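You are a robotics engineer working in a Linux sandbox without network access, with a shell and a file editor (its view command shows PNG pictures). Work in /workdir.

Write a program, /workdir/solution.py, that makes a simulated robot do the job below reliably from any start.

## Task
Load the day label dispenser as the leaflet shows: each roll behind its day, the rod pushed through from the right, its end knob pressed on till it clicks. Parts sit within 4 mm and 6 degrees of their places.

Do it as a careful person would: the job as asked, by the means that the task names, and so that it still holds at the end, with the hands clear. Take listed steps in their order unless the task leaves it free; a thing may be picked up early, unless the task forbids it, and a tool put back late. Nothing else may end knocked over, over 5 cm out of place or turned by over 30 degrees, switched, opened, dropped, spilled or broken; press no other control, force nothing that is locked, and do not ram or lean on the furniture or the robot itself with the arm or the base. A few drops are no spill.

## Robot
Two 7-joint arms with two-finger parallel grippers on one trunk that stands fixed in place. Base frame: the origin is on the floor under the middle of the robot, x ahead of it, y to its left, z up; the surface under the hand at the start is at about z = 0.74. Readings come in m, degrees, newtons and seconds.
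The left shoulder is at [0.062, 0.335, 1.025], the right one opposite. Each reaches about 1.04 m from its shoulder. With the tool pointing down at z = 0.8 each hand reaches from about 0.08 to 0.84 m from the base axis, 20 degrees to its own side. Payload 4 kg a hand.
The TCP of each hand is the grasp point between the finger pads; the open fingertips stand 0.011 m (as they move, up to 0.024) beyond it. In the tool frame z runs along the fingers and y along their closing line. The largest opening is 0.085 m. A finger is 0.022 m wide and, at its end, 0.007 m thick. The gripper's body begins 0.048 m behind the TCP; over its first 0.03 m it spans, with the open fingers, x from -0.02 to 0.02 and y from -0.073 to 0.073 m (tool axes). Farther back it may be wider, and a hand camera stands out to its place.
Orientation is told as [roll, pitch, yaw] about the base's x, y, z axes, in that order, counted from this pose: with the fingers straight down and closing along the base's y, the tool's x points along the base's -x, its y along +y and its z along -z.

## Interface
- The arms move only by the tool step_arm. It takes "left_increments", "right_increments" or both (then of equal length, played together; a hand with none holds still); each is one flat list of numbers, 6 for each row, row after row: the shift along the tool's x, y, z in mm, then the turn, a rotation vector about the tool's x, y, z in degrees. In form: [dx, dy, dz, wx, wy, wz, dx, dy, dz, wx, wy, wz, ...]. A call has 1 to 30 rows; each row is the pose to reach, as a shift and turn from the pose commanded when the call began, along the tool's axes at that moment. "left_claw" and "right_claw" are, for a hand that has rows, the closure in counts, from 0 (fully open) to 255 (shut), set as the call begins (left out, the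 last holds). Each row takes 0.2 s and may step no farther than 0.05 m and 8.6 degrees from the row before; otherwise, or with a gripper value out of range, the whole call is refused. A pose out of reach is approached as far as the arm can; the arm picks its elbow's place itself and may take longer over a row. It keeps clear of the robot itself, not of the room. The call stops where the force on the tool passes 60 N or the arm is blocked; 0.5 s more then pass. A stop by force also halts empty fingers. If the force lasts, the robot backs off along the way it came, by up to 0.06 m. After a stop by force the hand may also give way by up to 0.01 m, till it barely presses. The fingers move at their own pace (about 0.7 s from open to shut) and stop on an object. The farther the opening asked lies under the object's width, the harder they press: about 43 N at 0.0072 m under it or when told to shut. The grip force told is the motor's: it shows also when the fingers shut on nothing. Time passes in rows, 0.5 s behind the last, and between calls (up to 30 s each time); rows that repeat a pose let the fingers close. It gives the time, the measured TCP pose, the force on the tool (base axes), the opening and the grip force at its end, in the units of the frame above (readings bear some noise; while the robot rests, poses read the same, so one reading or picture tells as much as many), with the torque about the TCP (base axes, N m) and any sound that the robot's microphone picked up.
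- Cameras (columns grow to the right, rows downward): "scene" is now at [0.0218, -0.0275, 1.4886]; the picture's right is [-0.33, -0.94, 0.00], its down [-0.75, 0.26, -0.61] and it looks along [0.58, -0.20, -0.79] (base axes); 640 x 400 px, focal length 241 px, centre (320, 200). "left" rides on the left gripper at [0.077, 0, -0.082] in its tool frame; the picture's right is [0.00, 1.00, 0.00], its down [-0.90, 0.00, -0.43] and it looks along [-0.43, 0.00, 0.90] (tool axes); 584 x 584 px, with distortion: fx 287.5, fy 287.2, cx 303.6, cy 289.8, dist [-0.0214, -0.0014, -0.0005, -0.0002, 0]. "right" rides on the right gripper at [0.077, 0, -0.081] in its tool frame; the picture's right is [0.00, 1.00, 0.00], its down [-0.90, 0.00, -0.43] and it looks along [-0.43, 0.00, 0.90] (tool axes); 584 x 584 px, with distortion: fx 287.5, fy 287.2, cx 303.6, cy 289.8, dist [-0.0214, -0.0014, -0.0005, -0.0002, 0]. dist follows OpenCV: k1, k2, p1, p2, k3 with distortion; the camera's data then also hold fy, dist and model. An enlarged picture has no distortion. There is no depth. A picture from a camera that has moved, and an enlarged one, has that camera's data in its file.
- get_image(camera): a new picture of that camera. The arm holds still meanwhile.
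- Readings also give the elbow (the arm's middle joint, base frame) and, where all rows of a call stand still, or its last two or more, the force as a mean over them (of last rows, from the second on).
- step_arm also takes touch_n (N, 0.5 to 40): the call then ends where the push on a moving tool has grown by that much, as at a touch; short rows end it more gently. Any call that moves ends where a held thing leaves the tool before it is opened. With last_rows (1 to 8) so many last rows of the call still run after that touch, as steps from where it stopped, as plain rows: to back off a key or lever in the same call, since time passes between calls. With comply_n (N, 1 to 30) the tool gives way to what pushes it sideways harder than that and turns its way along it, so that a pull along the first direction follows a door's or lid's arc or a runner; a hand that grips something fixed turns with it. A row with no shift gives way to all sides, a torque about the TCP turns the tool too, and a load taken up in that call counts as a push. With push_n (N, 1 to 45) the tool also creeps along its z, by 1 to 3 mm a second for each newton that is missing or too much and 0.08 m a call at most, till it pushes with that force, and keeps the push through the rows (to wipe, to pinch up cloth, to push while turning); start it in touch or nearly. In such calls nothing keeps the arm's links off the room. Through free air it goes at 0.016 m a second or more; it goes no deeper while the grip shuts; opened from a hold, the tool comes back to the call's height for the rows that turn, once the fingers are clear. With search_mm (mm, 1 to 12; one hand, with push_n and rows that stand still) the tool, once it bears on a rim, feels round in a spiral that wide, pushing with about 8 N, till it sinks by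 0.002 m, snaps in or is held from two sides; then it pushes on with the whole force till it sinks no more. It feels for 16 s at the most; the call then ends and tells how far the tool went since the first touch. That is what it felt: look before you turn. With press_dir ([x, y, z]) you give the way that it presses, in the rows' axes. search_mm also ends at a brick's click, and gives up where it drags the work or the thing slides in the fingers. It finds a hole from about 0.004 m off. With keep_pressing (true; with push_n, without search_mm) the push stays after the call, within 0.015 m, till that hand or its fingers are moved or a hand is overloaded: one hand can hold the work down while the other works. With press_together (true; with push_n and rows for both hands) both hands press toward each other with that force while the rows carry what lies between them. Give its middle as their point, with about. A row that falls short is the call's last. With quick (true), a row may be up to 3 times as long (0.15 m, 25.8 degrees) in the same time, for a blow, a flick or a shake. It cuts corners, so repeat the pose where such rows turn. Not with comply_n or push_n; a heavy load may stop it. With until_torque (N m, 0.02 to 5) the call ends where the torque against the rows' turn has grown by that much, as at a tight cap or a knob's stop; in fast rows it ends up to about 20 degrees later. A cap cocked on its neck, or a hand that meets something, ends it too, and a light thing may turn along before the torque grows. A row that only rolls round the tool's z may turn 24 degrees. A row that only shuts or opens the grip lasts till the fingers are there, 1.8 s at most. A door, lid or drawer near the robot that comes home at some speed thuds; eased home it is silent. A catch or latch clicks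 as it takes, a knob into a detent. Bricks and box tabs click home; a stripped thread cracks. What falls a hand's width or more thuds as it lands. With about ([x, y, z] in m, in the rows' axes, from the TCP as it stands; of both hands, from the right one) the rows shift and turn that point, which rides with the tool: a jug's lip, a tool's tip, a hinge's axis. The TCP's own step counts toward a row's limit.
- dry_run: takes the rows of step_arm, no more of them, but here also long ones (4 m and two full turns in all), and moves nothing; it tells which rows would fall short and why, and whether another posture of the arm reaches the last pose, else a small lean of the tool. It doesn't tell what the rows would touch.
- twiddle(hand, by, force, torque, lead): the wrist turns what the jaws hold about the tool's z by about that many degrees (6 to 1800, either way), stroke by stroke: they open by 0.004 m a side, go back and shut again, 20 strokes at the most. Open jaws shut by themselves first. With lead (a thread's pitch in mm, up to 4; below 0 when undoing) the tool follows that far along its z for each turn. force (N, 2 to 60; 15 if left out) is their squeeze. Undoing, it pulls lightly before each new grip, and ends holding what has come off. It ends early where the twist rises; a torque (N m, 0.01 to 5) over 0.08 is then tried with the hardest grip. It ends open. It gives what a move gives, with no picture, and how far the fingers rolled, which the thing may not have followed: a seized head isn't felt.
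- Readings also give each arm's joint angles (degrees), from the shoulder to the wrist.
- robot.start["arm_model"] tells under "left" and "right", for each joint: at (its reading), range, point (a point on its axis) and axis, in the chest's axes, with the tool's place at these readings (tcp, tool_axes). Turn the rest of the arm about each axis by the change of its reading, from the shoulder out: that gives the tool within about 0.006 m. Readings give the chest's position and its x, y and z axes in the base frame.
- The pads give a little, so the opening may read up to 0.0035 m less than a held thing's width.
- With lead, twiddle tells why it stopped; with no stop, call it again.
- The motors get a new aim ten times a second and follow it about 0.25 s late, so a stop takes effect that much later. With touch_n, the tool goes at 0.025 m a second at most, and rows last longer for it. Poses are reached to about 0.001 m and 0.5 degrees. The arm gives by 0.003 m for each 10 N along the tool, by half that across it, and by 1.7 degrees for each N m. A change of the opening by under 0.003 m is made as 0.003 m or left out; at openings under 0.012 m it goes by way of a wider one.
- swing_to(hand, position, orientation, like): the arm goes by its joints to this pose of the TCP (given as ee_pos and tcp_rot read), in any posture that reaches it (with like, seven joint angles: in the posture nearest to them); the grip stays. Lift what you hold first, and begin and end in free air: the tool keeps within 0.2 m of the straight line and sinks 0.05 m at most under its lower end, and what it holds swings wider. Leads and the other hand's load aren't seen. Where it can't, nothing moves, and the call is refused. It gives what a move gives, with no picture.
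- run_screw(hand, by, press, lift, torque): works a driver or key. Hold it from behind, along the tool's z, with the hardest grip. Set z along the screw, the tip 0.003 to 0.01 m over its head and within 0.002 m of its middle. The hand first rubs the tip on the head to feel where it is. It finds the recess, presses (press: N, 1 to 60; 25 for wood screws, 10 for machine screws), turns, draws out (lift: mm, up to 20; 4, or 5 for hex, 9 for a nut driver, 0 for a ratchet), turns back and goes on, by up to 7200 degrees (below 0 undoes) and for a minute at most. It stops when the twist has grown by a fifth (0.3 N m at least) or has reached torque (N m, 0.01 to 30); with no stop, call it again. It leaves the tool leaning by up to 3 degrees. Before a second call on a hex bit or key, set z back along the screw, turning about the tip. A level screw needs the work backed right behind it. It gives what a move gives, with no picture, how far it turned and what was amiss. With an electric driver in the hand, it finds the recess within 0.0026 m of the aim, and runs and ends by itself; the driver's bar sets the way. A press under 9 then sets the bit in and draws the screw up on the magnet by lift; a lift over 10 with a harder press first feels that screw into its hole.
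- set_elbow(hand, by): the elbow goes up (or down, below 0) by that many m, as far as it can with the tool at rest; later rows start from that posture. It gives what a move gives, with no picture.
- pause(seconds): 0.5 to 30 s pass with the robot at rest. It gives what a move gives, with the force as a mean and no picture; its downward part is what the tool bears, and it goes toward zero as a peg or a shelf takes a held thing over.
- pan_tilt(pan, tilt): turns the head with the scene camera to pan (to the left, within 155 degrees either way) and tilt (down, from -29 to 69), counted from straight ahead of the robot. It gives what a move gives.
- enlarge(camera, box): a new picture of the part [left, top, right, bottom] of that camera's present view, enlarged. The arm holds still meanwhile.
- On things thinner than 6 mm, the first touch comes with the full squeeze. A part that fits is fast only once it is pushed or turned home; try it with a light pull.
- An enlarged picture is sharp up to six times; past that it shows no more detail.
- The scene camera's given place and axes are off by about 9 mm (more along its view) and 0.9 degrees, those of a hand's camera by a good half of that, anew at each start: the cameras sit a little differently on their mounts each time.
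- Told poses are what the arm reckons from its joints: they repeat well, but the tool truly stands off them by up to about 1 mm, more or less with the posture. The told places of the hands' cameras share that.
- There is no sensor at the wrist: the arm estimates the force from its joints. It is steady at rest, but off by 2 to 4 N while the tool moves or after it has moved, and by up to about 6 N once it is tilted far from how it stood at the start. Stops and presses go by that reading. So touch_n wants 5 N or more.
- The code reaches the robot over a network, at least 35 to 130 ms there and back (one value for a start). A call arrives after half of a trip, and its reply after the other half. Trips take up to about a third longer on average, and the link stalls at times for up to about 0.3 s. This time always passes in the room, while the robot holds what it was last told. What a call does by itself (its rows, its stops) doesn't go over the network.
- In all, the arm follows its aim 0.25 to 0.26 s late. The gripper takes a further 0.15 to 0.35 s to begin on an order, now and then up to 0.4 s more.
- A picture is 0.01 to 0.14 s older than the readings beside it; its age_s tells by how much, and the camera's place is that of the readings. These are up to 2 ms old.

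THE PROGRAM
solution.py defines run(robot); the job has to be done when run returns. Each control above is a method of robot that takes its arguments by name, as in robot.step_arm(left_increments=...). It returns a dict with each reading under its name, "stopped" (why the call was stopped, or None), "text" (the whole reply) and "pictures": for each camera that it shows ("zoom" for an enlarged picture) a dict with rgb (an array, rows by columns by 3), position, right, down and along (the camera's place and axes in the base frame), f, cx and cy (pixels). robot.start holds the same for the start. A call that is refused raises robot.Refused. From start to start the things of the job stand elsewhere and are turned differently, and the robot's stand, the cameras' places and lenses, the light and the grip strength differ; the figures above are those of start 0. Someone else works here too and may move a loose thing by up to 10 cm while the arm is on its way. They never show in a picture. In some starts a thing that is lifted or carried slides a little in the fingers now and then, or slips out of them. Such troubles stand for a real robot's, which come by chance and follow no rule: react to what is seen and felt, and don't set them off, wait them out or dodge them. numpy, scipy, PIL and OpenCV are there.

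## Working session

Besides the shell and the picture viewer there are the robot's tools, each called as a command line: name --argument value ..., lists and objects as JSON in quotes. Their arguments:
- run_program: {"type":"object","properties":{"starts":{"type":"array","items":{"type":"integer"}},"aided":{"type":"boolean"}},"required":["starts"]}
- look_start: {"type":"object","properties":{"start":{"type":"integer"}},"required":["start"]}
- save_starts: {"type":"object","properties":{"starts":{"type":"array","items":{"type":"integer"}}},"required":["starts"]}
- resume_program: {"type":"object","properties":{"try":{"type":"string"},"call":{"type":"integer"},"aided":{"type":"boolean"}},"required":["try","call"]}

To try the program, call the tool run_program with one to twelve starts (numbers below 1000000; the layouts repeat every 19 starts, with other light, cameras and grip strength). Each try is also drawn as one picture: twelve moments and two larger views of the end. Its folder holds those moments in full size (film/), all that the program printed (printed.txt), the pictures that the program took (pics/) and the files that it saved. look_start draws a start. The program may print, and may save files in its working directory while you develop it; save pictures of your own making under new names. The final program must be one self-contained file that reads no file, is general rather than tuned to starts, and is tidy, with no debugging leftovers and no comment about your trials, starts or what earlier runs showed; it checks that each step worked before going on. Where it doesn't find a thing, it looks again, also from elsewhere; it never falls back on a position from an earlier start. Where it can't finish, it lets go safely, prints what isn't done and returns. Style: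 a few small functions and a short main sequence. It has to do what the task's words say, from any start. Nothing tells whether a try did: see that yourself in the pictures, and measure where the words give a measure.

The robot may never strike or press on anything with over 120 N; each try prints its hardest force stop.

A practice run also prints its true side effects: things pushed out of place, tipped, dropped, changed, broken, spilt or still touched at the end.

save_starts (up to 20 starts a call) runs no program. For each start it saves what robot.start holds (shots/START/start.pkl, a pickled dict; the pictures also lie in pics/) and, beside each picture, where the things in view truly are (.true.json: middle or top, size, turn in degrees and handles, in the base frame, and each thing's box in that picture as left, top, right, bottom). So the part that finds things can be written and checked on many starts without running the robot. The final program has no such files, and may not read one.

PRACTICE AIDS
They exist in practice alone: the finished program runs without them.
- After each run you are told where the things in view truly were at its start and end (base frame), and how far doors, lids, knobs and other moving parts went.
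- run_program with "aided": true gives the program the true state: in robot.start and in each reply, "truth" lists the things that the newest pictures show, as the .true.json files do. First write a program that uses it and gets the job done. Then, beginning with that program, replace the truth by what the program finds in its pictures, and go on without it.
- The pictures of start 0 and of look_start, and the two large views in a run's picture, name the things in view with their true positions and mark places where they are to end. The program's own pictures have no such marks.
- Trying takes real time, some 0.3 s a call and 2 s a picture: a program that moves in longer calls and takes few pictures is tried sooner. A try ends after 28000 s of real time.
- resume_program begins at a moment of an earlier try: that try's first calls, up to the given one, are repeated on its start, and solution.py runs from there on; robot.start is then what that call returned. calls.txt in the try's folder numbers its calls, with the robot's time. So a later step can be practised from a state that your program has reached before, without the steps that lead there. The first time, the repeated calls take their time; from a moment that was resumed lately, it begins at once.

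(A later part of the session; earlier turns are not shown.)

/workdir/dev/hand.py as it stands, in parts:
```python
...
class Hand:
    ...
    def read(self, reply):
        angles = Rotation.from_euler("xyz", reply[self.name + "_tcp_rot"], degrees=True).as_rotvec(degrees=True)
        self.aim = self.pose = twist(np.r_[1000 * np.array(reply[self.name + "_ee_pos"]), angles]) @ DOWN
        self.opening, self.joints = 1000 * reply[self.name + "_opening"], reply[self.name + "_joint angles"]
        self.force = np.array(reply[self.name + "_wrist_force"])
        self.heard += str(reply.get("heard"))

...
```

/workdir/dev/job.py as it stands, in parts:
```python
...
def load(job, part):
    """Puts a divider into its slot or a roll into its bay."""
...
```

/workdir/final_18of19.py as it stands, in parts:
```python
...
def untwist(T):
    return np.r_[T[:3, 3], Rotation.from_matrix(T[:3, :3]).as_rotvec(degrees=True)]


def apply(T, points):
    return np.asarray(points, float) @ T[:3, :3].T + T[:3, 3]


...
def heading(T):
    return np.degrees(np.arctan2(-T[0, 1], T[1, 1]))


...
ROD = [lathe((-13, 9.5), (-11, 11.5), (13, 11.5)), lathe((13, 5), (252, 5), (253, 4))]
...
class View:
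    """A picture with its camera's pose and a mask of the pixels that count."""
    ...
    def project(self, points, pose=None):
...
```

```bash
cd /workdir; cat dev/core.py; cat dev/hand.py
```

```text
"""Loads the day label dispenser: dividers, rolls, rod, end knob.

Lengths are in mm, angles in degrees, poses are 4 x 4 matrices. The dispenser's frame lies on the table under the middle
of the rod, with x away from the day strip and y toward Monday. Every round part has its axis along its own y.
A fit is a pose with its support, the share of the thing's outline that lies on edges in the pictures.
"""
from contextlib import suppress
from copy import copy
from dataclasses import dataclass, replace
from itertools import product

import cv2
import numpy as np
from numpy.linalg import inv, norm
from scipy.ndimage import gaussian_filter1d, map_coordinates
from scipy.optimize import least_squares
from scipy.spatial import ConvexHull
from scipy.spatial.transform import Rotation

TABLE = 740.0
DOWN = np.diag([-1.0, 1.0, -1.0, 1.0])


class Unfinished(Exception):
    """The job can't go on."""


class Slipped(Exception):
    """A part has left the fingers."""


# ---------------------------------------------------------------- poses

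def shift(x=0.0, y=0.0, z=0.0):
    T = np.eye(4)
    T[:3, 3] = x, y, z
    return T


def turn(x=0.0, y=0.0, z=0.0):
    T = np.eye(4)
    T[:3, :3] = Rotation.from_rotvec([x, y, z], degrees=True).as_matrix()
    return T


def twist(v):
    return shift(*v[:3]) @ turn(*v[3:6])


def untwist(T):
    return np.r_[T[:3, 3], Rotation.from_matrix(T[:3, :3]).as_rotvec(degrees=True)]


def apply(T, points):
    return np.asarray(points, float) @ T[:3, :3].T + T[:3, 3]


def nudged(T, xs, ys, yaws):
    return [T @ shift(x, y) @ turn(z=yaw) for x, y, yaw in product(xs, ys, yaws)]


def heading(T):
    return np.degrees(np.arctan2(-T[0, 1], T[1, 1]))


def apart(A, B):
    return norm(A[:3, 3] - B[:3, 3])


def unit(v):
    return v / norm(v)


def between(a, b):
    return np.degrees(np.arccos(np.clip(unit(a) @ unit(b), -1, 1)))


def forward(T):
    return T if abs(heading(T)) < 90 else T @ turn(z=180)


def on_table(T):
    return shift(*T[:2, 3], TABLE) @ turn(z=heading(T))


def upright(T):
    """T rolled about its y till its z is uppermost."""
    return T @ turn(y=np.degrees(np.arctan2(T[2, 0], T[2, 2])))


# ---------------------------------------------------------------- parts and grips

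@dataclass(eq=False)
class Part:
    name: str
    bodies: list
    rest: list
    seat: np.ndarray                  # its place in the dispenser's frame
    width: float                      # between the fingers, in the usual grip
    play: float                       # how much wider they open for it
    near: tuple = (0, 0)              # where to begin looking for it, from the dispenser
    colour: tuple = None
    hands: tuple = ("left", "right")  # those that can put it in
    pose: np.ndarray = None           # where it is, if that is known
    seen: np.ndarray = None           # where it was last
    home: np.ndarray = None           # where it was on its rest
    astray: bool = False              # whether it may have left its rest

    @property
    def squat(self):
        return self.bodies is ROLL or self.bodies is KNOB

    def corners(self, T):
        return apply(T, np.concatenate(self.bodies))

    def hub(self, T):
        """The middle of its hole, or of the rod's head."""
        return apply(T, DIVIDER_HOLE * (self.bodies is DIVIDER))

    def lose(self):
        """Keeps its last known pose only as the place to look first."""
        self.pose, self.seen, self.astray = None, self.seen if self.pose is None else self.pose, True


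@dataclass(eq=False)
class Grip:
    """A hand at H in the frame of a part at T. A usual grip is one that the part can be put in its place with."""
    hand: "Hand"
    T: np.ndarray
    H: np.ndarray
    width: float
    gape: float
    usual: bool = True
    cost: float = 0

    @property
    def goal(self):
        return self.T @ self.H

    def resembles(self, other):
        A, B = self.goal, other.goal
        return abs(A[:3, 1] @ B[:3, 1]) > 0.9 and A[:3, 2] @ B[:3, 2] > 0.98 and apart(A, B) < 12

    def has_room(self, hulls):
        """Whether the gripper with its camera is clear of the hulls on its way in, and when it shuts."""
        ways = [(self.width, 0)] + [(self.gape, back) for back in (0, 15, 30, 50)]
        return all(overlap(apply(self.goal @ shift(z=-back), filled(gripper(width) + CAMERA)), hulls) < 1.1
                   for width, back in ways)


def across(hand, width, depth, back=0.0, lean=0.0, tilt=0.0):
    """The pose of a hand that shuts along x, its fingertips that deep and its camera to its own side."""
    return (shift(y=back * hand.side) @ turn(y=-lean) @ turn(x=-tilt * hand.side) @ turn(z=180 + 90 * hand.side)
            @ DOWN @ shift(z=depth - tips(width)))


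def grasp(hand, part, lean, share=1.0):
    """The usual pose of the hand on a part; the more it leans, the less deep it goes, to keep off the part's rest."""
    if part.bodies is DIVIDER:
        return turn(y=-lean) @ turn(z=180) @ DOWN @ shift(z=26 * share - 24)
    back, tilt, depth, room = {"rod": (3.5, 25, 9, 23), "knob": (3, 8, 6, 11)}.get(part.name, (0, 0, 14, 30))
    room -= ((part.width + part.play) / 2 + 7) * np.sin(np.radians(abs(lean))) + 11 * np.sin(np.radians(tilt))
    return across(hand, part.width, max(min(room, depth * share), 3), back, lean, tilt)


def least_lean(hand, part, *poses):
    """The least lean at which the arm reaches the part at all the poses."""
    return next((lean for lean in range(0, 45, 3) if all(hand.reaches(T @ grasp(hand, part, lean)) for T in poses)), 45)


def usual_grips(hand, part, T, seat):
    flat = part.bodies is DIVIDER
    ends = [turn(z=0), turn(z=180)] if len(part.hands) == 2 else [turn(z=0)]
    effort = least_lean(hand, part, seat)
    for end, side, lean, share in product(ends, [0] if flat else [0, 180], range(-45, 46, 3), (1, 0.6, 0.25)):
        H = grasp(hand, part, lean, share)
        if hand.name in part.hands and (not flat or lean > -16 and hand.reaches(seat @ H)):
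            cost = effort + 40 * (1 - share) + flat * abs(lean - effort) / 3
            yield Grip(hand, T @ end @ turn(y=side), H, part.width, part.width + part.play, True, cost)


def other_holds(hand, part, T):
    """Where jaws fit on a fallen part: its pose, theirs on it, their width, the cost of each depth, and of the hold."""
    if part.bodies is DIVIDER:
        depths = {6: 0, 4.5: 1, 3: 3, 1.5: 30, 0: 60, -1.5: 90}
        yield T, shift(z=-33), 3, {-16: 0, -22: 24}, 100
        yield T, shift(z=-28) @ turn(x=90), 76, depths, 125
        for z, cost in (-40, 100), (-22, 110), (-55, 110):
            yield T, shift(z=z) @ turn(z=90), 65, depths, cost
    elif part.squat:
        for angle in range(0, 180, 15):
            yield T @ turn(y=angle), turn(x=90), part.width, {4: 0, 0: 5, -4: 20}, 100
        yield T, np.eye(4), np.ptp(part.bodies[0][:, 1]), {5: 0, -3: 10}, 125
    elif hand.name in part.hands and part.home is not None and T[2, 3] < TABLE + 20:
        for angle, y in product(range(45, 136, 5), range(60, 181, 20)):
            yield T @ turn(y=angle), shift(y=y) @ turn(x=90), 10, {6: 0, 4: 2, 2: 10}, abs(y - 120) / 5 - 60


def other_grips(hand, part, T):
    for pose, jaws, width, depths, cost in other_holds(hand, part, T):
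        gape = min(width + (8 if part.bodies is ROD else 14), 85)
        for angle, spin, depth in product(range(0, 360, 6), (0, 180), depths):
            H = jaws @ turn(y=angle) @ turn(z=spin) @ shift(z=depth - tips(width))
            in_the_way = abs(100 - between(H[:3, 2], DOWN[:3, 2])) / 3 if part.bodies is DIVIDER else 0
            yield Grip(hand, pose, H, width, gape, False, cost + depths[depth] + in_the_way)


def meeting(left, right):
    """How a part must be turned so that two hands on it come from above, each from its own side."""
    up, aside = -unit(left[:3, 2] + right[:3, 2] + 1e-6), unit(right[:3, 2] - left[:3, 2] + 1e-6)
    T = np.eye(4)
    T[:3, :3] = np.cross(aside, up), aside, up
    return T


# ---------------------------------------------------------------- hands

class Hand:
    """An arm with its gripper and camera. While it has a part, held is that part's pose in the tool's frame."""

    def __init__(self, robot, name):
        self.robot, self.name = robot, name
        self.side = 1 if name == "left" else -1
        self.shoulder = np.array([62.0, 335.0 * self.side, 1025.0])
        self.rest = shift(380, 440 * self.side, 980) @ turn(z=180) @ DOWN
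        self.other = self.part = self.grip = self.held = None
        self.heard = ""
        self.read(robot.pause(seconds=0.5))
        self.whole = View(robot.get_image(camera=name)["pictures"][name])
        self.lens = inv(self.pose) @ self.whole.told
        self.mount = np.eye(4)

    def read(self, reply):
        angles = Rotation.from_euler("xyz", reply[self.name + "_tcp_rot"], degrees=True).as_rotvec(degrees=True)
        self.aim = self.pose = twist(np.r_[1000 * np.array(reply[self.name + "_ee_pos"]), angles]) @ DOWN
        self.opening, self.joints = 1000 * reply[self.name + "_opening"], reply[self.name + "_joint angles"]
        self.force = np.array(reply[self.name + "_wrist_force"])
        self.heard += str(reply.get("heard"))

    def check(self, reply):
        """Raises Slipped if the fingers have lost their part."""
        told = f"({self.name} hand): the held thing left" in str(reply["stopped"])
        if self.part and (told or 1000 * reply[self.name + "_opening"] < max(self.grip.width - 5, 1.2)):
            self.part.pose, self.part = self.carried(), None
            raise Slipped

    def clicked(self):
        return "snap" in self.heard or "click" in self.heard

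    def at(self, goal):
        return norm(untwist(inv(goal) @ self.pose)) < 5

    def reaches(self, T):
        return all(norm(apply(T, [0, 0, z]) - self.shoulder) < 715 for z in (-310, -360))

    def wound(self, T):
        """How far the wrist is turned at T, counted from where the camera stands away from the shoulder."""
        return np.angle(complex(*T[:2, 0]) / complex(*(T[:3, 3] - self.shoulder)[:2]), deg=True)

    def strain(self, T):
        """How awkward a pose is; infinite for one that the arm can't take."""
        slant, spin = between(T[:3, 2], DOWN[:3, 2]), abs(self.wound(T))
        return slant + max(spin - 120, 0) if slant < 56 and spin < 155 and self.reaches(T) else np.inf

    def safe_height(self):
        """The height at which the hand and what it holds pass over all that stands on the table."""
        hang = self.pose[2, 3] - self.part.corners(self.carried())[:, 2].min() if self.part else 0
        return TABLE + max(125, 102 + hang)

    def raised(self, T):
        return shift(z=max(self.safe_height() - T[2, 3], 0)) @ T

    def leaned(self, T, angle):
        """T leaned about its origin toward the shoulder."""
        axis = unit((T[:3, 3] - self.shoulder)[1::-1] * [1, -1])
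        return shift(*T[:3, 3]) @ turn(*angle * axis) @ shift(*-T[:3, 3]) @ T

    def eased(self, T):
        """T at the safe height or above, leaned as much as the reach asks."""
        T = self.raised(T)
        return next(filter(self.reaches, (self.leaned(T, angle) for angle in range(0, 13, 2))), T)

    # Moving

    def play(self, path, width=None, **options):
        """Goes through the poses, a row for each, unless it is stopped or falls too far behind to go on."""
        if width is not None:
            options[self.name + "_claw"] = int(np.clip(3 * (85 - width), 0, 255))
        for i in range(0, len(path), 30):
            rows = [float(v) for T in path[i:i + 30] for v in untwist(inv(self.aim) @ T)]
            try:
                reply = self.robot.step_arm(**{self.name + "_increments": rows}, **options)
            except self.robot.Refused:
                return
            self.read(reply)
            self.check(reply)
            self.other.check(reply)
            if reply["stopped"]:
                return
            goal = path[i:i + 30][-1]
            if apart(goal, self.pose) < 2.5:
                self.aim = goal @ twist(0.3 * untwist(inv(goal) @ self.pose))

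    def move(self, *poses, step=40.0, **options):
        """Goes straight from pose to pose, in rows no longer than the step."""
        path = []
        for last, goal in zip((self.aim,) + poses, poses):
            way = untwist(inv(last) @ goal)
            n = int(max(norm(way[:3]) / step, norm(way[3:]) / 8.0)) + 1
            path += [last @ twist(way * (i + 1) / n) for i in range(n)]
        self.play(path, **options)

    def cross(self, goal, **options):
        """Up, across and down to the goal; the wrist turns the way that keeps it off its stops."""
        up, over = self.eased(self.pose), self.eased(goal)
        midway = shift(*(up + over)[:3, 3] / 2) @ DOWN
        far = max(norm(untwist(inv(up) @ over)[3:]), abs(self.wound(up) - self.wound(over))) > 130
        self.move(up, *[midway @ turn(z=self.wound(midway))] if far else [], over, goal, **options)
        return self.at(goal)

    def unwind(self):
        """Rises, and swings the arm into an easy posture."""
        height = self.safe_height() + 60
        for _ in range(4):
            if self.pose[2, 3] < height - 5:
                self.move(shift(z=height - self.pose[2, 3]) @ self.pose)
        place = [0.5, 0.15 * self.side, 0.98] if self.part else list(self.rest[:3, 3] / 1000)
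        with suppress(self.robot.Refused):
            reply = self.robot.swing_to(hand=self.name, position=place, orientation=[0, 0, 180],
                                        like=[0, 20, 0, 90, 0, 70, 0])
            self.read(reply)
            self.check(reply)

    def travel(self, goal, **options):
        """Goes to the goal, by way of an easier posture if need be; tells whether it got there."""
        cramped = abs(self.joints[4]) > 75 or self.joints[5] < 10 or abs(self.joints[6]) > 165
        if not (cramped and self.other.at(self.other.rest)) and self.cross(goal, **options):
            return True
        log('unwind', self.name, self.joints, inv(goal) @ self.pose)
        self.unwind()
        return self.cross(goal, **options)

    def park(self):
        if not self.at(self.rest):
            self.travel(self.rest)

    def alone(self):
        """This hand, with the other out of its way if that is empty."""
        if not self.other.part:
            self.other.park()
        return self

    # Looking

    def facing(self, T, distance):
        """The pose from which the camera looks along the -z of T at its origin."""
        return T @ DOWN @ shift(0.15 * distance, 0, -distance) @ shift(*-self.lens[:3, 3])

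    def hover(self, target, distance, spin=180, lean=0, **options):
        """Takes the camera to where it looks down on the target, leaning as much as the reach asks."""
        for angle in range(lean, 60, 3):
            T = self.raised(self.facing(self.leaned(shift(*target) @ turn(z=spin), angle), distance))
            if self.reaches(T):
                break
        self.travel(T, **options)

    def spin(self, part):
        """How far round the hand is turned while it works on the part."""
        return 180 + 90 * self.side * part.squat

    def frame(self, points, margin):
        """The square of the camera's view that holds the points."""
        around = (points[:, None] + box(*[(-margin, margin)] * 3)).reshape(-1, 3)
        uv = self.whole.project(around, self.pose @ self.lens @ self.mount).clip(0, self.whole.size)
        half = max(np.ptp(uv, axis=0).max() / 2, 48)
        middle = ((uv.min(0) + uv.max(0)) / 2).clip(half, self.whole.size - half)
        return [int(v) for v in np.r_[middle - half, middle + half]]

    def look(self, points=None, margin=10):
        """A view from the hand's camera without the fingers, enlarged round the points if any are given."""
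        if points is None:
            picture = self.robot.get_image(camera=self.name)["pictures"][self.name]
        else:
            picture = self.robot.enlarge(camera=self.name, box=self.frame(points, margin))["pictures"]["zoom"]
        view = View(picture, self.mount).without(gripper(self.opening), self.pose)
        return view.without(gripper(self.other.opening), self.other.pose) if self.other.part else view

    def survey(self, points=None, margin=10):
        """Like look, but without what the hand holds."""
        view = self.look(points, margin)
        return view.without(self.part.bodies, self.carried()) if self.part else view

    # Holding

    def poise(self, grip):
        return self.travel(grip.goal @ shift(z=-50), width=grip.gape)

    def seize(self, part, grip):
        """From the poise, shuts the fingers on the part; backs off again if they don't find it."""
        self.move(grip.goal @ shift(z=-35), width=grip.gape)
        self.move(grip.goal, step=5, touch_n=8)
        log('reach', part.name, inv(grip.goal) @ self.pose)
        if apart(self.pose, grip.goal) < 4:
            self.play([self.aim], grip.width - 8)
            log('grip', self.opening)
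            if -2 < self.opening - grip.width < (0.7 if part.bodies is KNOB and grip.usual else 1.5):
                self.part, self.grip, self.held = part, grip, inv(self.pose) @ grip.T
                return True
            self.play([self.aim], grip.gape)
        self.move(self.pose @ shift(z=-50), step=15)
        return False

    def release(self):
        self.part.pose, self.part = self.carried(), None
        self.play([self.aim], self.grip.width + 8)
        self.move(self.pose @ shift(z=-45), step=12)

    def carried(self):
        """The held part's pose."""
        return self.pose @ self.held

    def holding(self, T):
        """The hand's pose that puts the held part at T."""
        return T @ inv(self.held)

    def slides(self):
        """The poses that the held part may have slid to."""
        pad = self.pose @ shift(z=tips(self.grip.width) - 8)
        return [pad @ twist([x, 0, z, 0, angle, 0]) @ inv(pad) @ self.carried()
                for x in (0, -5, 5) for z in (0, -4, 4, 8, 12, 16, 20, 25) for angle in (0, -5, 5, -12, 12)]

    def adopt(self, T, support):
        """Takes a sound fit as the held part's pose."""
        log('held', self.part.name, support, self.opening, inv(self.carried()) @ T)
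        if support > 0.55:
            self.held = inv(self.pose) @ T
        return bool(support > 0.55)

    def feed(self, T, way, step):
        """Pushes the held part along the way to T for as long as it keeps going; gives how far short it stays."""
        before, short = np.inf, (T - self.carried())[:3, 3] @ way
        while 0.7 < short < before - 1.5:
            self.move(self.holding(T), step=step, touch_n=7)
            before, short = short, (T - self.carried())[:3, 3] @ way
        return short


class Job:
    """The hands, the parts, and what is known of their places; base is the dispenser's pose."""

    def __init__(self, robot):
        self.robot, self.dice = robot, np.random.default_rng(0)
        self.hands = self.left, self.right = Hand(robot, "left"), Hand(robot, "right")
        self.left.other, self.right.other = self.right, self.left
        self.case = Part("dispenser", CASE, [], np.eye(4), 74, 11)
        self.dividers = [Part(f"divider {i + 1}", DIVIDER, STAND, shift(0, bay(i + 0.5), 76), 3, 20, (-80, -280))
                         for i in range(6)]
        self.rolls = [Part(f"{day} roll", ROLL, RACK, shift(0, bay(i), 35.5), 51, 20, (-140, 110), DAYS[day])
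                      for i, day in enumerate(DAYS)]
        self.rod = Part("rod", ROD, ROD_REST, shift(0, -126, 38), 23, 16, (80, -240), None, ("right",))
        self.knob = Part("knob", KNOB, KNOB_REST, shift(0, 126, 38), 24, 11, (30, 220), DAYS["Wednesday"], ("left",))
        self.parts = self.dividers + self.rolls + [self.rod, self.knob]
        self.waiting = list(self.parts)
        self.base = shift(580, 0, TABLE)

    def nearest(self, point):
        return min(self.hands, key=lambda hand: norm(point - hand.shoulder)).alone()

    def located(self):
        return [part for part in self.parts if part.pose is not None]

    def vacant(self, part, T):
        """Whether no other part is known to be where this one would be at T."""
        return all(norm(other.hub(other.pose) - part.hub(T)) > 14 for other in self.located())

    def rests(self, parts):
        return [apply(part.home, body) for part in parts if part.home is not None for body in part.rest]

    def obstacles(self, part):
        """What a hand must keep off at the part, the table first."""
        bodies = [apply(other.pose, body) for other in self.located() if other is not part for body in other.bodies]
        bodies += [apply(self.base, body) for body in CASE] + (self.rests(self.parts) if part.astray else [])
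        return [ConvexHull(body) for body in TABLE_TOP + bodies]
```

```bash
cd /workdir; cat dev/vis.py
```

```text
# ---------------------------------------------------------------- shapes, as lists of convex bodies

def box(xs, ys, zs):
    return np.array(list(product(xs, ys, zs)), float)


def lathe(*rings):
    """A body that is round about y, from the (y, radius) of its rings."""
    return np.array([[r * np.cos(a), y, r * np.sin(a)] for y, r in rings for a in np.arange(24) * np.pi / 12])


def bay(i):
    """The y of a day's bay, counted from Monday."""
    return (3 - i) * 31.0


def tips(width):
    """How far the fingertips stand beyond the TCP."""
    return np.interp(width, [0, 25, 52, 69, 85], [24.2, 23.9, 20.8, 16.6, 11])


def gripper(width):
    """The fingers and their body in the tool's frame."""
    tip, y = tips(width), width / 2
    joint = box((-15, 15), (y + 1, y + 20), [tip - 40])
    side = [np.r_[joint, box((-12, 12), (y - 1, y + 9), [tip + 1])], np.r_[joint, box((-21, 21), (12, 76), [-75])]]
    return side + [body * [1, -1, 1] for body in side] + [box((-38, 38), (-45, 45), (-78, -68))]


def filled(bodies):
    """Points all over and inside the bodies."""
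    return np.concatenate([(body[:, None] * t + body * (1 - t)).reshape(-1, 3) for body in bodies for t in (0.25, 0.5)])


def overlap(points, hulls):
    """How deep the points reach into any of the convex hulls."""
    return max(-(points @ hull.equations[:, :3].T + hull.equations[:, 3]).max(1).min() for hull in hulls)


CAMERA = [box((50, 100), (-24, 24), (-110, -70))]
TABLE_TOP = [box((0, 1500), (-1000, 1000), (TABLE - 100, TABLE - 2))]

# The dispenser
STRIP = [box((-60.6, -41.4), (bay(i) - 13.9, bay(i) + 13.9), [10.4]) for i in range(7)]
STRIP_CORNERS = box((-63, -39), (-112, 112), [10.4])
TUB = [box((-38, 38), (-113, 113), (10, 33))]
BUSH = [lathe((0, 12))]
SIDE_WALL = [box((28, 37), (-113, 113), (0, 31.5))]
END_WALL = [box((-37, 37), (-113, -107), (0, 56))]
CASE = [box((-65, 44), (-113, 113), (0, 10))] + [wall * [k, k, 1] for k in (-1, 1) for wall in SIDE_WALL + END_WALL]
ENVELOPE = [box((-67, 46), (-115, 115), (0, 12)), box((-39, 39), (-115, 115), (0, 60))]
MARKINGS = [box((-63, -37), (-112, 112), [10.4]), box([-37], (-112, 112), (10, 31))]
MARKINGS += [lathe((y - 3, 14), (y + 3, 14)) + [0, 0, 38] for y in (-110, 110)]

# The parts
DIVIDER = [np.r_[box((-32.5, 32.5), (-1.5, 1.5), (-66, -8)), box((-13, 13), (-1.5, 1.5), [10])]]
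DIVIDER_EDGE = [np.r_[box([32.5], (-1.5, 1.5), (-66, -8)), box([19], (-1.5, 1.5), [4.5])]]
DIVIDER_HOLE = np.array([0, 0, -38.0])
DIVIDER_LEANS = [shift(z=-66) @ turn(x=angle) @ shift(z=66) for angle in (0, -6, 6)]
ROLL = [lathe((-12, 25.8), (12, 25.8))]
ROD = [lathe((-13, 9.5), (-11, 11.5), (13, 11.5)), lathe((13, 5), (252, 5), (253, 4))]
KNOB = [lathe((-13, 12), (11, 12), (13, 10))]

# Their rests, each in the frame of the part on it
STAND = [box((-38, 38), (-22, 22), (-74, -67)), box((-33, 33), (-7, 7), (-74, -52))]
RACK = [box((-33, 33), (-32, 32), (-33.5, -19))]
ROD_REST = [box((-22, 22), (20, 227), (-27, -23))] + [box((-14, 14), (y - 6, y + 6), (-27, 0)) for y in (40, 207)]
KNOB_REST = [box((-16, 16), (-20, 20), (-20, -10))]


# ---------------------------------------------------------------- fitting shapes to pictures

# How far a fit may stray from its guess along and about x, y and z
LEVEL, FREE = (6, 6, 0.5, 0, 0, 8), (8, 8, 8, 12, 12, 12)


class View:
    """A picture with its camera's pose and a mask of the pixels that count."""

    def __init__(self, picture, mount=np.eye(4)):
        self.told = shift(*1000 * picture["position"])
        axes = np.stack([picture["right"], picture["down"], picture["along"]], 1)
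        self.told[:3, :3] = Rotation.from_matrix(axes).as_matrix()
        self.pose = self.told @ mount
        self.f = np.array([picture["f"], picture.get("fy", picture["f"])])
        self.centre = np.array([picture["cx"], picture["cy"]]) - 0.5
        self.dist = np.array(picture.get("dist", np.zeros(5)), float)
        self.rgb = picture["rgb"].astype(np.float32)
        self.size = np.array(self.rgb.shape[1::-1])
        self.free = np.ones(self.rgb.shape[:2], np.uint8)

    def __iter__(self):
        """One view may stand where several are taken."""
        yield self

    def project(self, points, pose=None):
        q = apply(inv(self.pose if pose is None else pose), points)
        x, y = np.moveaxis(np.clip(q[..., :2] / np.maximum(q[..., 2:], 1.0), -2.5, 2.5), -1, 0)
        k1, k2, p1, p2, _ = self.dist
        r = x * x + y * y
        s = 1 + r * (k1 + r * k2)
        bent = [x * s + 2 * p1 * x * y + p2 * (r + 2 * x * x), y * s + p1 * (r + 2 * y * y) + 2 * p2 * x * y]
        return self.centre + self.f * np.stack(bent, -1)

    def without(self, bodies, T=np.eye(4)):
        """This view with all that lies behind the bodies left out."""
        view = copy(self)
        view.free = self.free.copy()
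        for body in bodies:
            cv2.fillConvexPoly(view.free, cv2.convexHull(self.project(apply(T, body)).round().astype(np.int32)), 0)
        return view

    def shows(self, uv):
        rows = uv.reshape(len(uv), -1, 2).astype(np.float32)
        return cv2.remap(self.free, rows, None, cv2.INTER_NEAREST).reshape(uv.shape[:-1]) > 0

    def sample(self, uv):
        return cv2.remap(self.rgb, uv.astype(np.float32), None, cv2.INTER_LINEAR, borderMode=cv2.BORDER_REPLICATE)

    def colours(self, points):
        return self.sample(self.project(points)[None])[0]

    def facing(self, T):
        """The cosine of the angle between the y of T and the way to the camera."""
        return unit(apply(inv(T), self.pose[:3, 3]))[1]


def outline(view, body, T):
    """Points round a convex body's silhouette, with the outward normals that it has there in the picture."""
    uv = view.project(apply(T, body))
    a = cv2.convexHull(uv.astype(np.float32), returnPoints=False)[:, 0]
    b = np.roll(a, -1)
    length = norm(uv[b] - uv[a], axis=1)
    density = np.ptp(body, axis=0).max() ** 0.5 * 8 / length.sum()
    counts = np.where(length > 8, np.maximum(length * density, 3), 1).astype(int)
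    side = np.repeat(np.arange(len(a)), counts)
    t = np.concatenate([(np.arange(n) + 1) / (n + 1) for n in counts])[:, None]
    normal = (uv[b] - uv[a])[:, ::-1] * [1, -1] / (length[:, None] + 1e-9)
    return body[a[side]] * (1 - t) + body[b[side]] * t, normal[side]


def nearest_edges(view, uv, normal, span, sign):
    """Along each normal the nearest strong edge within the span, and its merit."""
    steps = np.arange(-np.ceil(span.max()) - 3, np.ceil(span.max()) + 3.1, 0.5)
    line = uv[:, None] + steps[:, None] * normal[:, None]
    profile = sum(view.sample(line + k * normal[:, None, ::-1] * [1, -1]) for k in (-1.5, 0, 1.5)) / 3
    slope = 2 * gaussian_filter1d(profile, 1.6, axis=1, order=1) / (profile.mean((1, 2), keepdims=True) + 20)
    strength = (slope * sign).max(2) if sign else norm(slope, axis=2)
    crest = (strength >= np.roll(strength, 1, 1)) & (strength > np.roll(strength, -1, 1))
    away = np.abs(steps) / span[:, None]
    merit = (crest & (away <= 1)) * np.clip(strength - 0.015, 0, 0.25) ** 0.5 * np.exp(-away ** 2)
    k = merit.argmax(1).clip(1, len(steps) - 2)
    a, b, c = (strength[np.arange(len(k)), k + d] for d in (-1, 0, 1))
    offset = steps[k] + 0.25 * np.clip((a - c) / (a - 2 * b + c - 1e-9), -2, 2)
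    return uv + offset[:, None] * normal, merit.max(1)


def match(view, bodies, T, reach, sign):
    """Pairs the bodies' outline with edges within reach; sign is 1 for dark bodies, -1 for bright ones, 0 for any."""
    points, normal = (np.concatenate(part) for part in zip(*(outline(view, body, T) for body in bodies)))
    uv = view.project(apply(T, points))
    seen = view.shows(uv)
    points, uv, normal = points[seen], uv[seen], normal[seen]
    scale = view.f[0] / np.maximum(apply(inv(view.pose) @ T, points)[:, 2], 20)
    edges, merit = nearest_edges(view, uv, normal, np.maximum(reach * scale, 1.5), sign) if seen.any() else (uv, scale)
    return points, edges, normal, scale, merit


def fit(views, bodies, T, slack, reaches=(4, 2.5, 1.5, 1), sign=0):
    """Moves the bodies from T till their outline lies on the pictures' edges."""
    slack = np.r_[slack, 0.3]
    free, start, v = np.flatnonzero(slack), T, np.zeros(7)

    def misses(view, points, edges, normal, scale, merit):
        pixels = ((view.project(apply(start @ twist(v), points)) - edges) * normal).sum(1) + v[6]
        return np.where(merit > 0, pixels / np.maximum(scale, 1.5), 99)

    def cost(values):
        v[free] = values
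        e = np.concatenate([misses(*pairs) for pairs in matches]) / (0.25 * reach)
        return np.r_[np.sign(e) * np.sqrt(np.log1p(e * e)), values / slack[free]]

    for reach in reaches:
        matches = [(view, *match(view, bodies, T, reach, sign)) for view in views]
        v[free] = least_squares(cost, v[free], method="lm", xtol=1e-3, ftol=1e-5).x
        T = start @ twist(v)
    miss = np.concatenate([misses(*pairs) for pairs in matches])
    return T, (np.abs(miss) < 0.5).sum() / max(len(miss), 25)


def best(fits):
    return max(fits, key=lambda found: found[1], default=(None, 0))


def contrast(views, bodies, T, reach, sign):
    merit = np.concatenate([match(view, bodies, T, reach, sign)[4] for view in views])
    return merit.sum() / max(len(merit), 25)


def promising(views, bodies, guesses, sign):
    return sorted(guesses, key=lambda T: -contrast(views, bodies, T, 3, sign))[:3]


def best_fit(views, bodies, guesses, slack, sign=0):
    fits = (fit(views, bodies, T, slack, sign=sign) for T in promising(views, bodies, guesses, sign))
    return max(fits, key=lambda found: found[1] + contrast(views, bodies, found[0], 1, sign))


# ---------------------------------------------------------------- searching the table top

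# Hue and brightness of each day's colour; None is black
DAYS = {"Monday": (220, 1.1), "Tuesday": (48, 1.35), "Wednesday": (1, 1.15), "Thursday": (21, 0.62),
        "Friday": (133, 0.85), "Saturday": (25, 1.35), "Sunday": None}
CELL = 2.5
GRID = np.stack(np.meshgrid(np.arange(200, 1000, CELL), np.arange(-720, 720, CELL), indexing="ij"), -1)


def white(pixels):
    grey = pixels.mean(1)
    return np.median(pixels[grey >= np.median(grey)], 0)


def plan(view, height):
    """The picture of the table top laid flat at that height, in colours relative to the table's."""
    uv = view.project(np.dstack([GRID, np.full(GRID.shape[:2], TABLE + height)]))
    rgb, seen = view.sample(uv), view.shows(uv)
    rgb /= white(rgb[seen])
    soft = cv2.blur(rgb, (5, 5))
    bare = seen & (np.ptp(soft, axis=2) < 0.07 * soft.mean(2)) & (soft.mean(2) > 0.7)
    patches = cv2.findContours(bare.astype(np.uint8), cv2.RETR_EXTERNAL, cv2.CHAIN_APPROX_SIMPLE)[0]
    top = np.zeros(seen.shape, np.uint8)
    for contour in sorted(patches, key=cv2.contourArea)[-1:]:
        cv2.fillConvexPoly(top, cv2.convexHull(contour), 1)
    return np.where((seen & (top > 0))[..., None], rgb, 1.0).astype(np.float32)


def likeness(rgb, colour):
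    """How much each pixel has the colour."""
    hue, sat, val = np.moveaxis(cv2.cvtColor(rgb, cv2.COLOR_RGB2HSV), -1, 0)
    if colour is None:
        return np.clip((0.55 - val) / 0.2, 0, 1) * np.clip((0.4 - sat) / 0.15, 0, 1)
    off = ((hue - colour[0] + 180) % 360 - 180) / 14, np.log((val + 0.01) / colour[1]) / 0.55
    return np.exp(-off[0] ** 2 - off[1] ** 2) * np.clip((sat - 0.25) / 0.2, 0, 1)


def colour_at(view, T):
    """The day's colour that prevails on the roll at T."""
    near = norm(GRID - T[:2, 3], axis=2) < 20
    rgb = plan(view, T[2, 3] - TABLE + 12)[near][None]
    return max(DAYS.values(), key=lambda colour: likeness(rgb, colour).sum())


def peaks(maps, spots, yaws, count, gap=5):
    """The poses at which each spot lies highest on its map."""
    top, top_yaw = np.full(GRID.shape[:2], -9.0), np.zeros(GRID.shape[:2])
    for yaw in yaws:
        total = sum(cv2.warpAffine(image, np.array([[1, 0, -y], [0, 1, -x]]), image.shape[::-1])
                    for image, (x, y, _) in zip(maps, apply(turn(z=yaw), spots) / CELL))
        top_yaw[total > top] = yaw
        top = np.maximum(top, total)
    found, highest = [], top.max()
    while len(found) < count and top.max() > 0.3 * highest:
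        i, j = np.unravel_index(top.argmax(), top.shape)
        found.append(shift(*GRID[i, j], TABLE) @ turn(z=top_yaw[i, j]))
        cv2.circle(top, (int(j), int(i)), gap, -9, -1)
    return found


def find_patches(like, width):
    """The places of that width that stand higher on the map than all around them."""
    n = round(width / CELL)
    like = cv2.GaussianBlur(like, (0, 0), n / 4)
    ring = cv2.circle(np.zeros((2 * n + 1, 2 * n + 1), np.uint8), (n, n), n, 1)
    return peaks([like - cv2.dilate(like, ring)], [[0, 0, 0]], [0], 6, n)


def fit_strip(view, T, slack=(5, 5, 1, 0, 0, 3)):
    view = view.without(TUB, T)
    guesses = [T @ shift(x, y) for x in range(-9, 10, 3) for y in (-4, 0, 4)]
    return best(fit(view, STRIP, G, slack, (5, 3, 2, 1), 1) for G in promising(view, STRIP, guesses, 1))


def find_dispenser(view):
    """Finds the dispenser by the row of colours on its day strip."""
    rgb = plan(view, 10)
    maps = [cv2.blur(likeness(rgb, colour), (11, 11)) for colour in DAYS.values()]
    strips = peaks(maps, [[0, bay(i), 0] for i in range(7)], range(0, 360, 3), 4)
    return best(fit_strip(view, T @ shift(51), (10, 10, 5, 1, 1, 5)) for T in strips)


def find_stand(view):
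    """Finds the dividers' stand as a long dark bar."""
    dark = likeness(plan(view, 8), None)
    bar = cv2.blur(dark, (25, 25)) - cv2.blur(dark, (51, 51))
    return peaks([bar] * 7, [[0, y, 0] for y in range(-105, 106, 35)], range(-90, 90, 3), 1)


def cover(like, eye, body, poses):
    """For each pose, how much higher the map lies just inside the body's shadow on the table than just outside."""
    rays = body @ poses[:, :3, :3].transpose(0, 2, 1) + poses[:, None, :3, 3] - eye
    cast = (eye[:2] + rays[..., :2] * (TABLE - eye[2]) / rays[..., 2:] - GRID[0, 0]) / CELL
    rim = np.take_along_axis(cast, (cast @ lathe((0, 1)).T[::2]).argmax(1)[..., None], 1)
    side = np.roll(rim, -1, 1) - rim
    length = norm(side, axis=2) + 1e-6
    out = 1.5 * side[..., ::-1] * [1, -1] / length[..., None]
    step = sum(-sign * map_coordinates(like, (rim + t * side + sign * out).T, order=1).T
               for t in (0.17, 0.5, 0.83) for sign in (-1, 1))
    return (step * length).sum(1) / (length.sum(1) + 20)


def tumble(like, eye, spot, body, mark):
    """Likely poses of a body that may lie any way up, with its mark on the ray from the eye to the spot."""
    dice = np.random.default_rng(0)
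    poses = np.tile(np.eye(4), (4000, 1, 1))
    poses[:, :3, :3] = turns = Rotation.random(4000, dice).as_matrix()
    heights = dice.uniform(-70, 85, 4000).clip(0) - ((body - mark) @ turns[:, 2].T).min(0)
    poses[:, :3, 3] = spot + (eye - spot) * heights[:, None] / (eye[2] - TABLE) - turns @ mark
    poses = poses[cover(like, eye, body, poses).argsort()[-30:]]
    for size in (1, 0.7, 0.4):
        nudges = np.array([twist(v) for v in dice.normal(0, size, (60, 6)) * [3, 3, 3, 7, 7, 7]] + [np.eye(4)])
        tried = poses[:, None] @ shift(*mark) @ nudges @ shift(*-mark)
        scores = cover(like, eye, body, tried.reshape(-1, 4, 4)).reshape(30, -1)
        poses = tried[np.arange(30), scores.argmax(1)]
    return poses[scores.max(1).argsort()[:-13:-1]]


def find_strays(view, part):
    """Yields likely poses for each place that looks like the part; a divider shows by the dark hole in its face."""
    rgb, eye = plan(view, 0), view.pose[:3, 3]
    if part.bodies is DIVIDER:
        for T in find_patches(-rgb.min(2), 15):
            face = np.median(rgb[np.abs(norm(GRID - T[:2, 3], axis=2) - 15) < 2], 0)
            yield tumble(np.exp(-(norm(rgb / face - 1, axis=2) / 0.25) ** 2), eye, T[:3, 3], DIVIDER[0], DIVIDER_HOLE)
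    else:
        like = likeness(rgb, part.colour)
        for T in find_patches(like, 1.1 * part.width):
            yield tumble(like, eye, T[:3, 3], part.bodies[0], np.zeros(3))


# ---------------------------------------------------------------- measuring the parts

def details(view, part, T):
    """A part's bodies with the rims of the face that it turns to the camera."""
    cosine = view.facing(T)
    if part.bodies is ROLL and abs(cosine) > 0.2:
        return ROLL + [lathe((12 * np.sign(cosine), radius)) for radius in (25.8, 14)]
    if part.bodies is KNOB and abs(cosine) > 0.2:
        return KNOB + ([lathe((11, 12)), lathe((13, 10))] if cosine > 0 else [lathe((-13, 12)), lathe((-13, 5.3))])
    if part.bodies is DIVIDER and abs(cosine) > 0.4:
        return DIVIDER + [lathe((1.5 * np.sign(cosine), 6.5)) + DIVIDER_HOLE]
    return part.bodies


def measure(views, part, guesses, slack):
    """The best fit of a part. A divider counts only with a bright and even face, the rod mostly by its dark head."""
    view, standing = next(iter(views)), part.bodies is DIVIDER and not all(slack)
    T, support = best_fit(views, DIVIDER if standing else details(view, part, guesses[0]), guesses, slack, -standing)
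    if part.bodies is DIVIDER:
        face = view.colours(apply(T, box((-25, -13, 13, 25), [0], (-55, -40, -27, -14))))
        even = abs(view.facing(T)) < 0.4 or np.median(norm(face / np.median(face, 0) - 1, axis=1)) < 0.35
        support *= even and np.median(face) > 0.48 * np.percentile(view.rgb, 80)
    if part.bodies is ROD:
        support = min(support + 0.25, fit(views, ROD[:1], T, (2, 2, 0, 0, 0, 1), (2.5, 1.5), 1)[1])
    return T, support


def tinted(view, colour):
    """The view with each pixel as bright as it is like the colour, and with print filled in."""
    like = likeness(view.rgb / white(view.rgb[view.free > 0]), colour)
    view = copy(view)
    view.rgb = np.dstack([200 * cv2.morphologyEx(np.minimum(like, 0.4), cv2.MORPH_CLOSE, np.ones((15, 15)))] * 3)
    return view


def measure_tinted(views, part, guesses):
    """Fits a round part to its colour first, then to the pictures' edges with either end forward."""
    T, share = best_fit([tinted(view, part.colour) for view in views], part.bodies, guesses, FREE, -1)
    ends = T, T @ turn(z=180)
    T, support = best(fit(views, details(views[0], part, G), G, (1, 1, 1, 3, 3, 3), (1.5, 1)) for G in ends)
    return T, (share + support) / 2


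def measure_fallen(views, part, T, ray):
    """Searches ever more widely round a pose that was seen along the ray."""
    dice, fits = np.random.default_rng(0), []
    angles = [3, 3, 0.5] if part.bodies is ROD else [8, 8, 6]
    for spread in (0.4, 1, 2, 3, 4, 1):
        middle = part.corners(T).mean(0)
        nudges = dice.normal(0, spread, (100, 7)) * [1, 1, 1, *angles, 6]
        guesses = [shift(*middle + v[6] * ray) @ twist(v) @ shift(*-middle) @ T for v in nudges]
        guesses = [shift(z=max(TABLE - part.corners(G)[:, 2].min(), 0)) @ G for G in guesses]
        fits.append(measure_tinted(views, part, guesses) if part.squat else measure(views, part, guesses, FREE))
        T, support = best(fits)
        if support > 0.9:
            break
    return T, support


def fit_held_divider(view, T):
    """The camera sees a held divider edge-on: its sides, and its outermost corner against the dark dispenser."""
    T, support = fit(view, DIVIDER_EDGE, T, (0, 1, 0, 0.5, 0, 0), sign=-1)
    corner = -66 if apply(inv(T), view.pose[:3, 3])[0] > 32.5 else -8
    slides = np.arange(-15, 15, 0.1)
    level = view.colours(apply(T, box(32.3 + slides, [0], [corner]))).mean(1)
    return T @ shift(slides[gaussian_filter1d(level, 2, order=1).argmin()]), support


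def fit_droop(view, T):
    """The camera sees a held rod from behind: its tip lies at the first sharp change along its back."""
    poses = [T @ turn(x=angle) for angle in np.arange(-10, 7, 0.025)]
    uv = view.project([apply(G, box(np.arange(-1.5, 1.6, 0.25), [252], [4.9])) for G in poses])
    level = np.log(view.sample(uv).mean(1) + 10)
    change = norm(gaussian_filter1d(level, 4, axis=0, order=1), axis=1) * view.shows(uv).all(1)
    first = (change > 0.012).argmax()
    return poses[first + change[first:first + 12].argmax()]


def fit_held_rod(view, tip, T):
    """Finds the head, then the droop from the enlarged tip, and the sideways turn from the shaft."""
    guesses = [T @ shift(0, y, z) for y, z in product(range(-8, 9, 4), repeat=2)]
    head, _ = best_fit(view, ROD[:1], guesses, (0.5, 2, 2, 1, 0, 0))
    T = fit_droop(tip, shift(*(head - T)[:3, 3]) @ T)
    T, support = best_fit(view, ROD, [T @ turn(z=yaw) for yaw in (-0.6, 0, 0.6)], (0.5, 1, 1, 0, 0, 1))
    return fit_droop(tip, T), support


def hollow(view, T):
    """Whether a dark hole shows where a knob at T has its cap."""
    red = view.colours(apply(T, lathe((13, 2), (13, 4), (13, 6))))[:, 0]
    return view.facing(T) > 0.3 and np.percentile(red, 10) < 0.7 * np.percentile(red, 70)


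def printed(view, T):
    """Whether the top of a roll at T shows print."""
    arc = np.radians(np.arange(-45, 45, 2.0))
    lines = np.array([[[25.8 * np.sin(a), y, 25.8 * np.cos(a)] for a in arc] for y in (-2, 0, 2)])
    rgb = view.sample(view.project(apply(T, lines)))
    steps = np.abs(rgb[:, 2:] - rgb[:, :-2]).max(2)
    log('print', np.percentile(steps, 92) / rgb.mean())
    return np.percentile(steps, 92) > 0.5 * rgb.mean()
```

resume_program --try "055_start2011" --call 328 --aided true

```text
start 2011: the program ran to its end; ended at 590 s after 57 calls; force stops 0; side effects: none; picture: runs/061_start2011/film.png
truly, at the start (base frame, m): label dispenser middle [0.668, 0.119, 0.768], turned -65.0 degrees; roll divider middle [0.426, -0.046, 0.786], turned -87.0 degrees; roll divider middle [0.428, -0.088, 0.786], turned -87.0 degrees; roll divider middle [0.43, -0.13, 0.786], turned -87.0 degrees; roll divider middle [0.432, -0.172, 0.786], turned -87.0 degrees; roll divider middle [0.434, -0.214, 0.786], turned -87.0 degrees; roll divider middle [0.436, -0.256, 0.786], turned -87.0 degrees; monday label roll middle [0.5, 0.22, 0.773], turned -88.0 degrees; tuesday label roll middle [0.515, 0.053, 0.773], turned -88.0 degrees; wednesday label roll middle [0.485, 0.388, 0.773], turned -88.0 degrees; thursday label roll middle [0.51, 0.109, 0.773], turned -88.0 degrees; friday label roll middle [0.49, 0.332, 0.773], turned -88.0 degrees; saturday label roll middle [0.505, 0.164, 0.773], turned -88.0 degrees; sunday label roll middle [0.495, 0.276, 0.773], turned -88.0 degrees; dispenser rod middle [0.693, -0.201, 0.767], turned 165.0 degrees; end knob middle [0.698, 0.349, 0.76], turned -32.0 degrees
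truly, at the end (base frame, m): label dispenser middle [0.666, 0.122, 0.768], turned -64.0 degrees; roll divider middle [0.641, 0.195, 0.788], turned -64.0 degrees; roll divider middle [0.654, 0.168, 0.788], turned -64.0 degrees; roll divider middle [0.668, 0.139, 0.788], turned -64.0 degrees; roll divider middle [0.681, 0.112, 0.788], turned -64.0 degrees; roll divider middle [0.694, 0.084, 0.788], turned -64.0 degrees; roll divider middle [0.707, 0.055, 0.788], turned -65.0 degrees; monday label roll middle [0.636, 0.21, 0.776], turned -155.0 degrees; tuesday label roll middle [0.649, 0.181, 0.776], turned -154.0 degrees; wednesday label roll middle [0.662, 0.154, 0.776], turned -154.0 degrees; thursday label roll middle [0.675, 0.125, 0.776], turned -154.0 degrees; friday label roll middle [0.689, 0.098, 0.776], turned -154.0 degrees; saturday label roll middle [0.702, 0.07, 0.776], turned -155.0 degrees; sunday label roll middle [0.716, 0.043, 0.776], turned -154.0 degrees; dispenser rod middle [0.678, 0.12, 0.777], turned -154.0 degrees; end knob middle [0.698, 0.349, 0.76], turned -32.0 degrees
```

```bash
cd /workdir; cat runs/061_start2011/log.txt; ls runs/061_start2011 runs/061_start2011/pics
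```

```text
4 choose rod False [right 23 43.5] [663.0 -318.8 767.4 0.00 0.00 -15.5]
7 sight right 1.00 [677.7 121.6 739.2 0.00 0.00 25.1]
9 hover rod right 23 43.5 0.94 [662.6 -317.2 765.7 0.00 0.00 -15.0] [-0.85 1.34 -1.7 0.00 0.00 0.59]
11 reach rod [0.29 -0.48 0.47 -0.01 -0.20 -0.23]
12 grip 22.9
17 reach dispenser [-0.30 0.23 0.27 0.10 0.00 0.00]
18 grip 74.0
20 held rod 0.82 22.9 [-1.11 1.21 -0.63 2.4 -0.00 0.13]
21 bush 1.00 [-0.18 -0.00 -0.09 0.00 0.00 -0.00]
22 TRUE rod off [3.6 0.70 -1.6] at [789.0 -108.0 775.0] -159.0 92 22.9
25 rod [0 0] 236.6
28 rod [0 -1.30] 236.3
31 rod [0 1.30] 236.3
34 rod [-1.30 0] 235.9
37 rod [1.30 0] 236.2
40 rod [-1.30 -1.30] 235.6
43 rod [-1.30 1.30] 235.9
51 rod [1.30 -1.30] -0.37
52 home [0.45 6.0 -0.76 -0.52 -0.10 1.40]
54 thread True
runs/061_start2011:
calls.txt
film
film.png
log.txt
pics
printed.txt
rodcase.pkl
solution.py
truth.txt

runs/061_start2011/pics:
369_zoom.json
369_zoom.png
371_left.json
371_left.png
373_right.json
373_right.png
377_zoom.json
377_zoom.png
379_zoom.json
379_zoom.png
390_zoom.json
390_zoom.png
391_zoom.json
391_zoom.png
392_right.json
392_right.png
393_zoom.json
393_zoom.png
```

```bash
cd /workdir; cat > rc.py <<'EOF'
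import sys, pickle, numpy as np, cv2
src = ''.join(open(f'dev/{n}.py').read() for n in ('core','vis','hand','job'))
exec(src); log=lambda *a: None
k = pickle.load(open(sys.argv[1],'rb'))
def mk(d):
    v = View.__new__(View); v.__dict__.update(d); return v
view, tip = mk(k['view']), mk(k['tip'])
np.set_printoptions(precision=2, suppress=True)
T, T0 = k['T'], k['T0']
print('T', untwist(T), 'mid', apply(T,[0,120,0]), 'axis', T[:3,1], 'tilt', np.degrees(np.arcsin(T[2,1])), heading(T))
print('T0', untwist(T0), 'mid', apply(T0,[0,120,0]), np.degrees(np.arcsin(T0[2,1])), heading(T0))
for t in k['truth'] or []:
    if 'rod' in t['name'] or 'label dispenser' in t['name']: print(t)
print('seat', untwist(k['seat']), 'bush', untwist(k['bush']))
ims=[]
for v in view, tip:
    im = v.rgb.astype(np.uint8)[...,::-1].copy()
    raw = im.copy()
    for G,c in (T0,(255,0,0)),(T,(0,0,255)):
        for b in ROD:
            uv = v.project(apply(G,b))
            cv2.polylines(im,[cv2.convexHull((uv*16).astype(np.int32))],True,c,1,cv2.LINE_AA,4)
    ims += [cv2.resize(raw,(600,600)), cv2.resize(im,(600,600))]
cv2.imwrite('/tmp/a.png', np.vstack([np.hstack(ims[:2]),np.hstack(ims[2:])]))
EOF
python rc.py runs/061_start2011/rodcase.pkl; grep -n "^2[0-9] \|^19 " runs/061_start2011/truth.txt | cut -c1-900
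```

```text
T [ 866.67 -226.32  786.23   10.15  -34.69   25.26] mid [ 812.71 -119.21  790.22] axis [-0.45  0.89  0.03] tilt 1.9016365393180652 26.739608922784072
T0 [ 867.67 -227.19  787.39    7.9   -35.17   24.39] mid [ 816.53 -118.64  787.46] 0.03345645515994278 25.226672290096836
{'name': 'label dispenser', 'centre': [0.668, 0.119, 0.768], 'size': [0.226, 0.109, 0.056], 'yaw': -65.0, 'tilt': 0, 'foot_top_z': [0.74, 0.796]}
{'name': 'dispenser rod', 'centre': [0.816, -0.119, 0.788], 'size': [0.023, 0.023, 0.266], 'yaw': -155.0, 'tilt': 90, 'foot_top_z': [0.771, 0.804]}
seat [731.     7.38 777.13   7.86 -35.32  24.27] bush [725.49  19.15 777.13   0.     0.    25.1 ]
5:19 [('label dispenser', [0.668, 0.119, 0.768], -65.0, 0), ('roll divider', [0.643, 0.193, 0.788], -65.0, 0), ('roll divider', [0.657, 0.165, 0.788], -65.0, 0), ('roll divider', [0.671, 0.138, 0.788], -65.0, 0), ('roll divider', [0.684, 0.11, 0.788], -65.0, 0), ('roll divider', [0.696, 0.081, 0.788], -65.0, 0), ('roll divider', [0.709, 0.053, 0.788], -65.0, 0), ('monday label roll', [0.638, 0.208, 0.776], -155.0, 90), ('tuesday label roll', [0.65, 0.179, 0.776], 25.0, 90), ('wednesday label roll', [0.664, 0.152, 0.776], -155.0, 90), ('thursday label roll', [0.676, 0.122, 0.776], -155.0, 90), ('friday label roll', [0.69, 0.095, 0.776], -154.0, 90), ('saturday label roll', [0.703, 0.067, 0.776], -155.0, 90), ('sunday label roll', [0.717, 0.04, 0.776], -155.0, 90), ('dispenser rod', [0.816, -0.119, 0.788], -155.0, 90), ('end knob', [0.698, 0.349, 0.76], -32.0, 90)]
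6:20 [('label dispenser', [0.668, 0.119, 0.768], -65.0, 0), ('roll divider', [0.643, 0.193, 0.788], -65.0, 0), ('roll divider', [0.657, 0.165, 0.788], -65.0, 0), ('roll divider', [0.671, 0.138, 0.788], -65.0, 0), ('roll divider', [0.684, 0.11, 0.788], -65.0, 0), ('roll divider', [0.696, 0.081, 0.788], -65.0, 0), ('roll divider', [0.709, 0.053, 0.788], -65.0, 0), ('monday label roll', [0.638, 0.208, 0.776], -155.0, 90), ('tuesday label roll', [0.65, 0.179, 0.776], 25.0, 90), ('wednesday label roll', [0.664, 0.152, 0.776], -155.0, 90), ('thursday label roll', [0.676, 0.122, 0.776], -155.0, 90), ('friday label roll', [0.69, 0.095, 0.776], -155.0, 90), ('saturday label roll', [0.703, 0.067, 0.776], -155.0, 90), ('sunday label roll', [0.717, 0.04, 0.776], -155.0, 90), ('dispenser rod', [0.816, -0.119, 0.788], -155.0, 90), ('end knob', [0.698, 0.349, 0.76], -32.0, 90)]
7:21 [('label dispenser', [0.668, 0.119, 0.768], -65.0, 0), ('roll divider', [0.643, 0.193, 0.788], -65.0, 0), ('roll divider', [0.657, 0.165, 0.788], -65.0, 0), ('roll divider', [0.671, 0.138, 0.788], -65.0, 0), ('roll divider', [0.684, 0.11, 0.788], -65.0, 0), ('roll divider', [0.696, 0.081, 0.788], -65.0, 0), ('roll divider', [0.709, 0.053, 0.788], -65.0, 0), ('monday label roll', [0.638, 0.208, 0.776], -155.0, 90), ('tuesday label roll', [0.65, 0.179, 0.776], 25.0, 90), ('wednesday label roll', [0.664, 0.152, 0.776], -155.0, 90), ('thursday label roll', [0.677, 0.122, 0.776], -155.0, 90), ('friday label roll', [0.69, 0.095, 0.776], -155.0, 90), ('saturday label roll', [0.703, 0.067, 0.776], -155.0, 90), ('sunday label roll', [0.717, 0.04, 0.776], -155.0, 90), ('dispenser rod', [0.816, -0.119, 0.788], -155.0, 90), ('end knob', [0.698, 0.349, 0.76], -32.0, 90)]
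```

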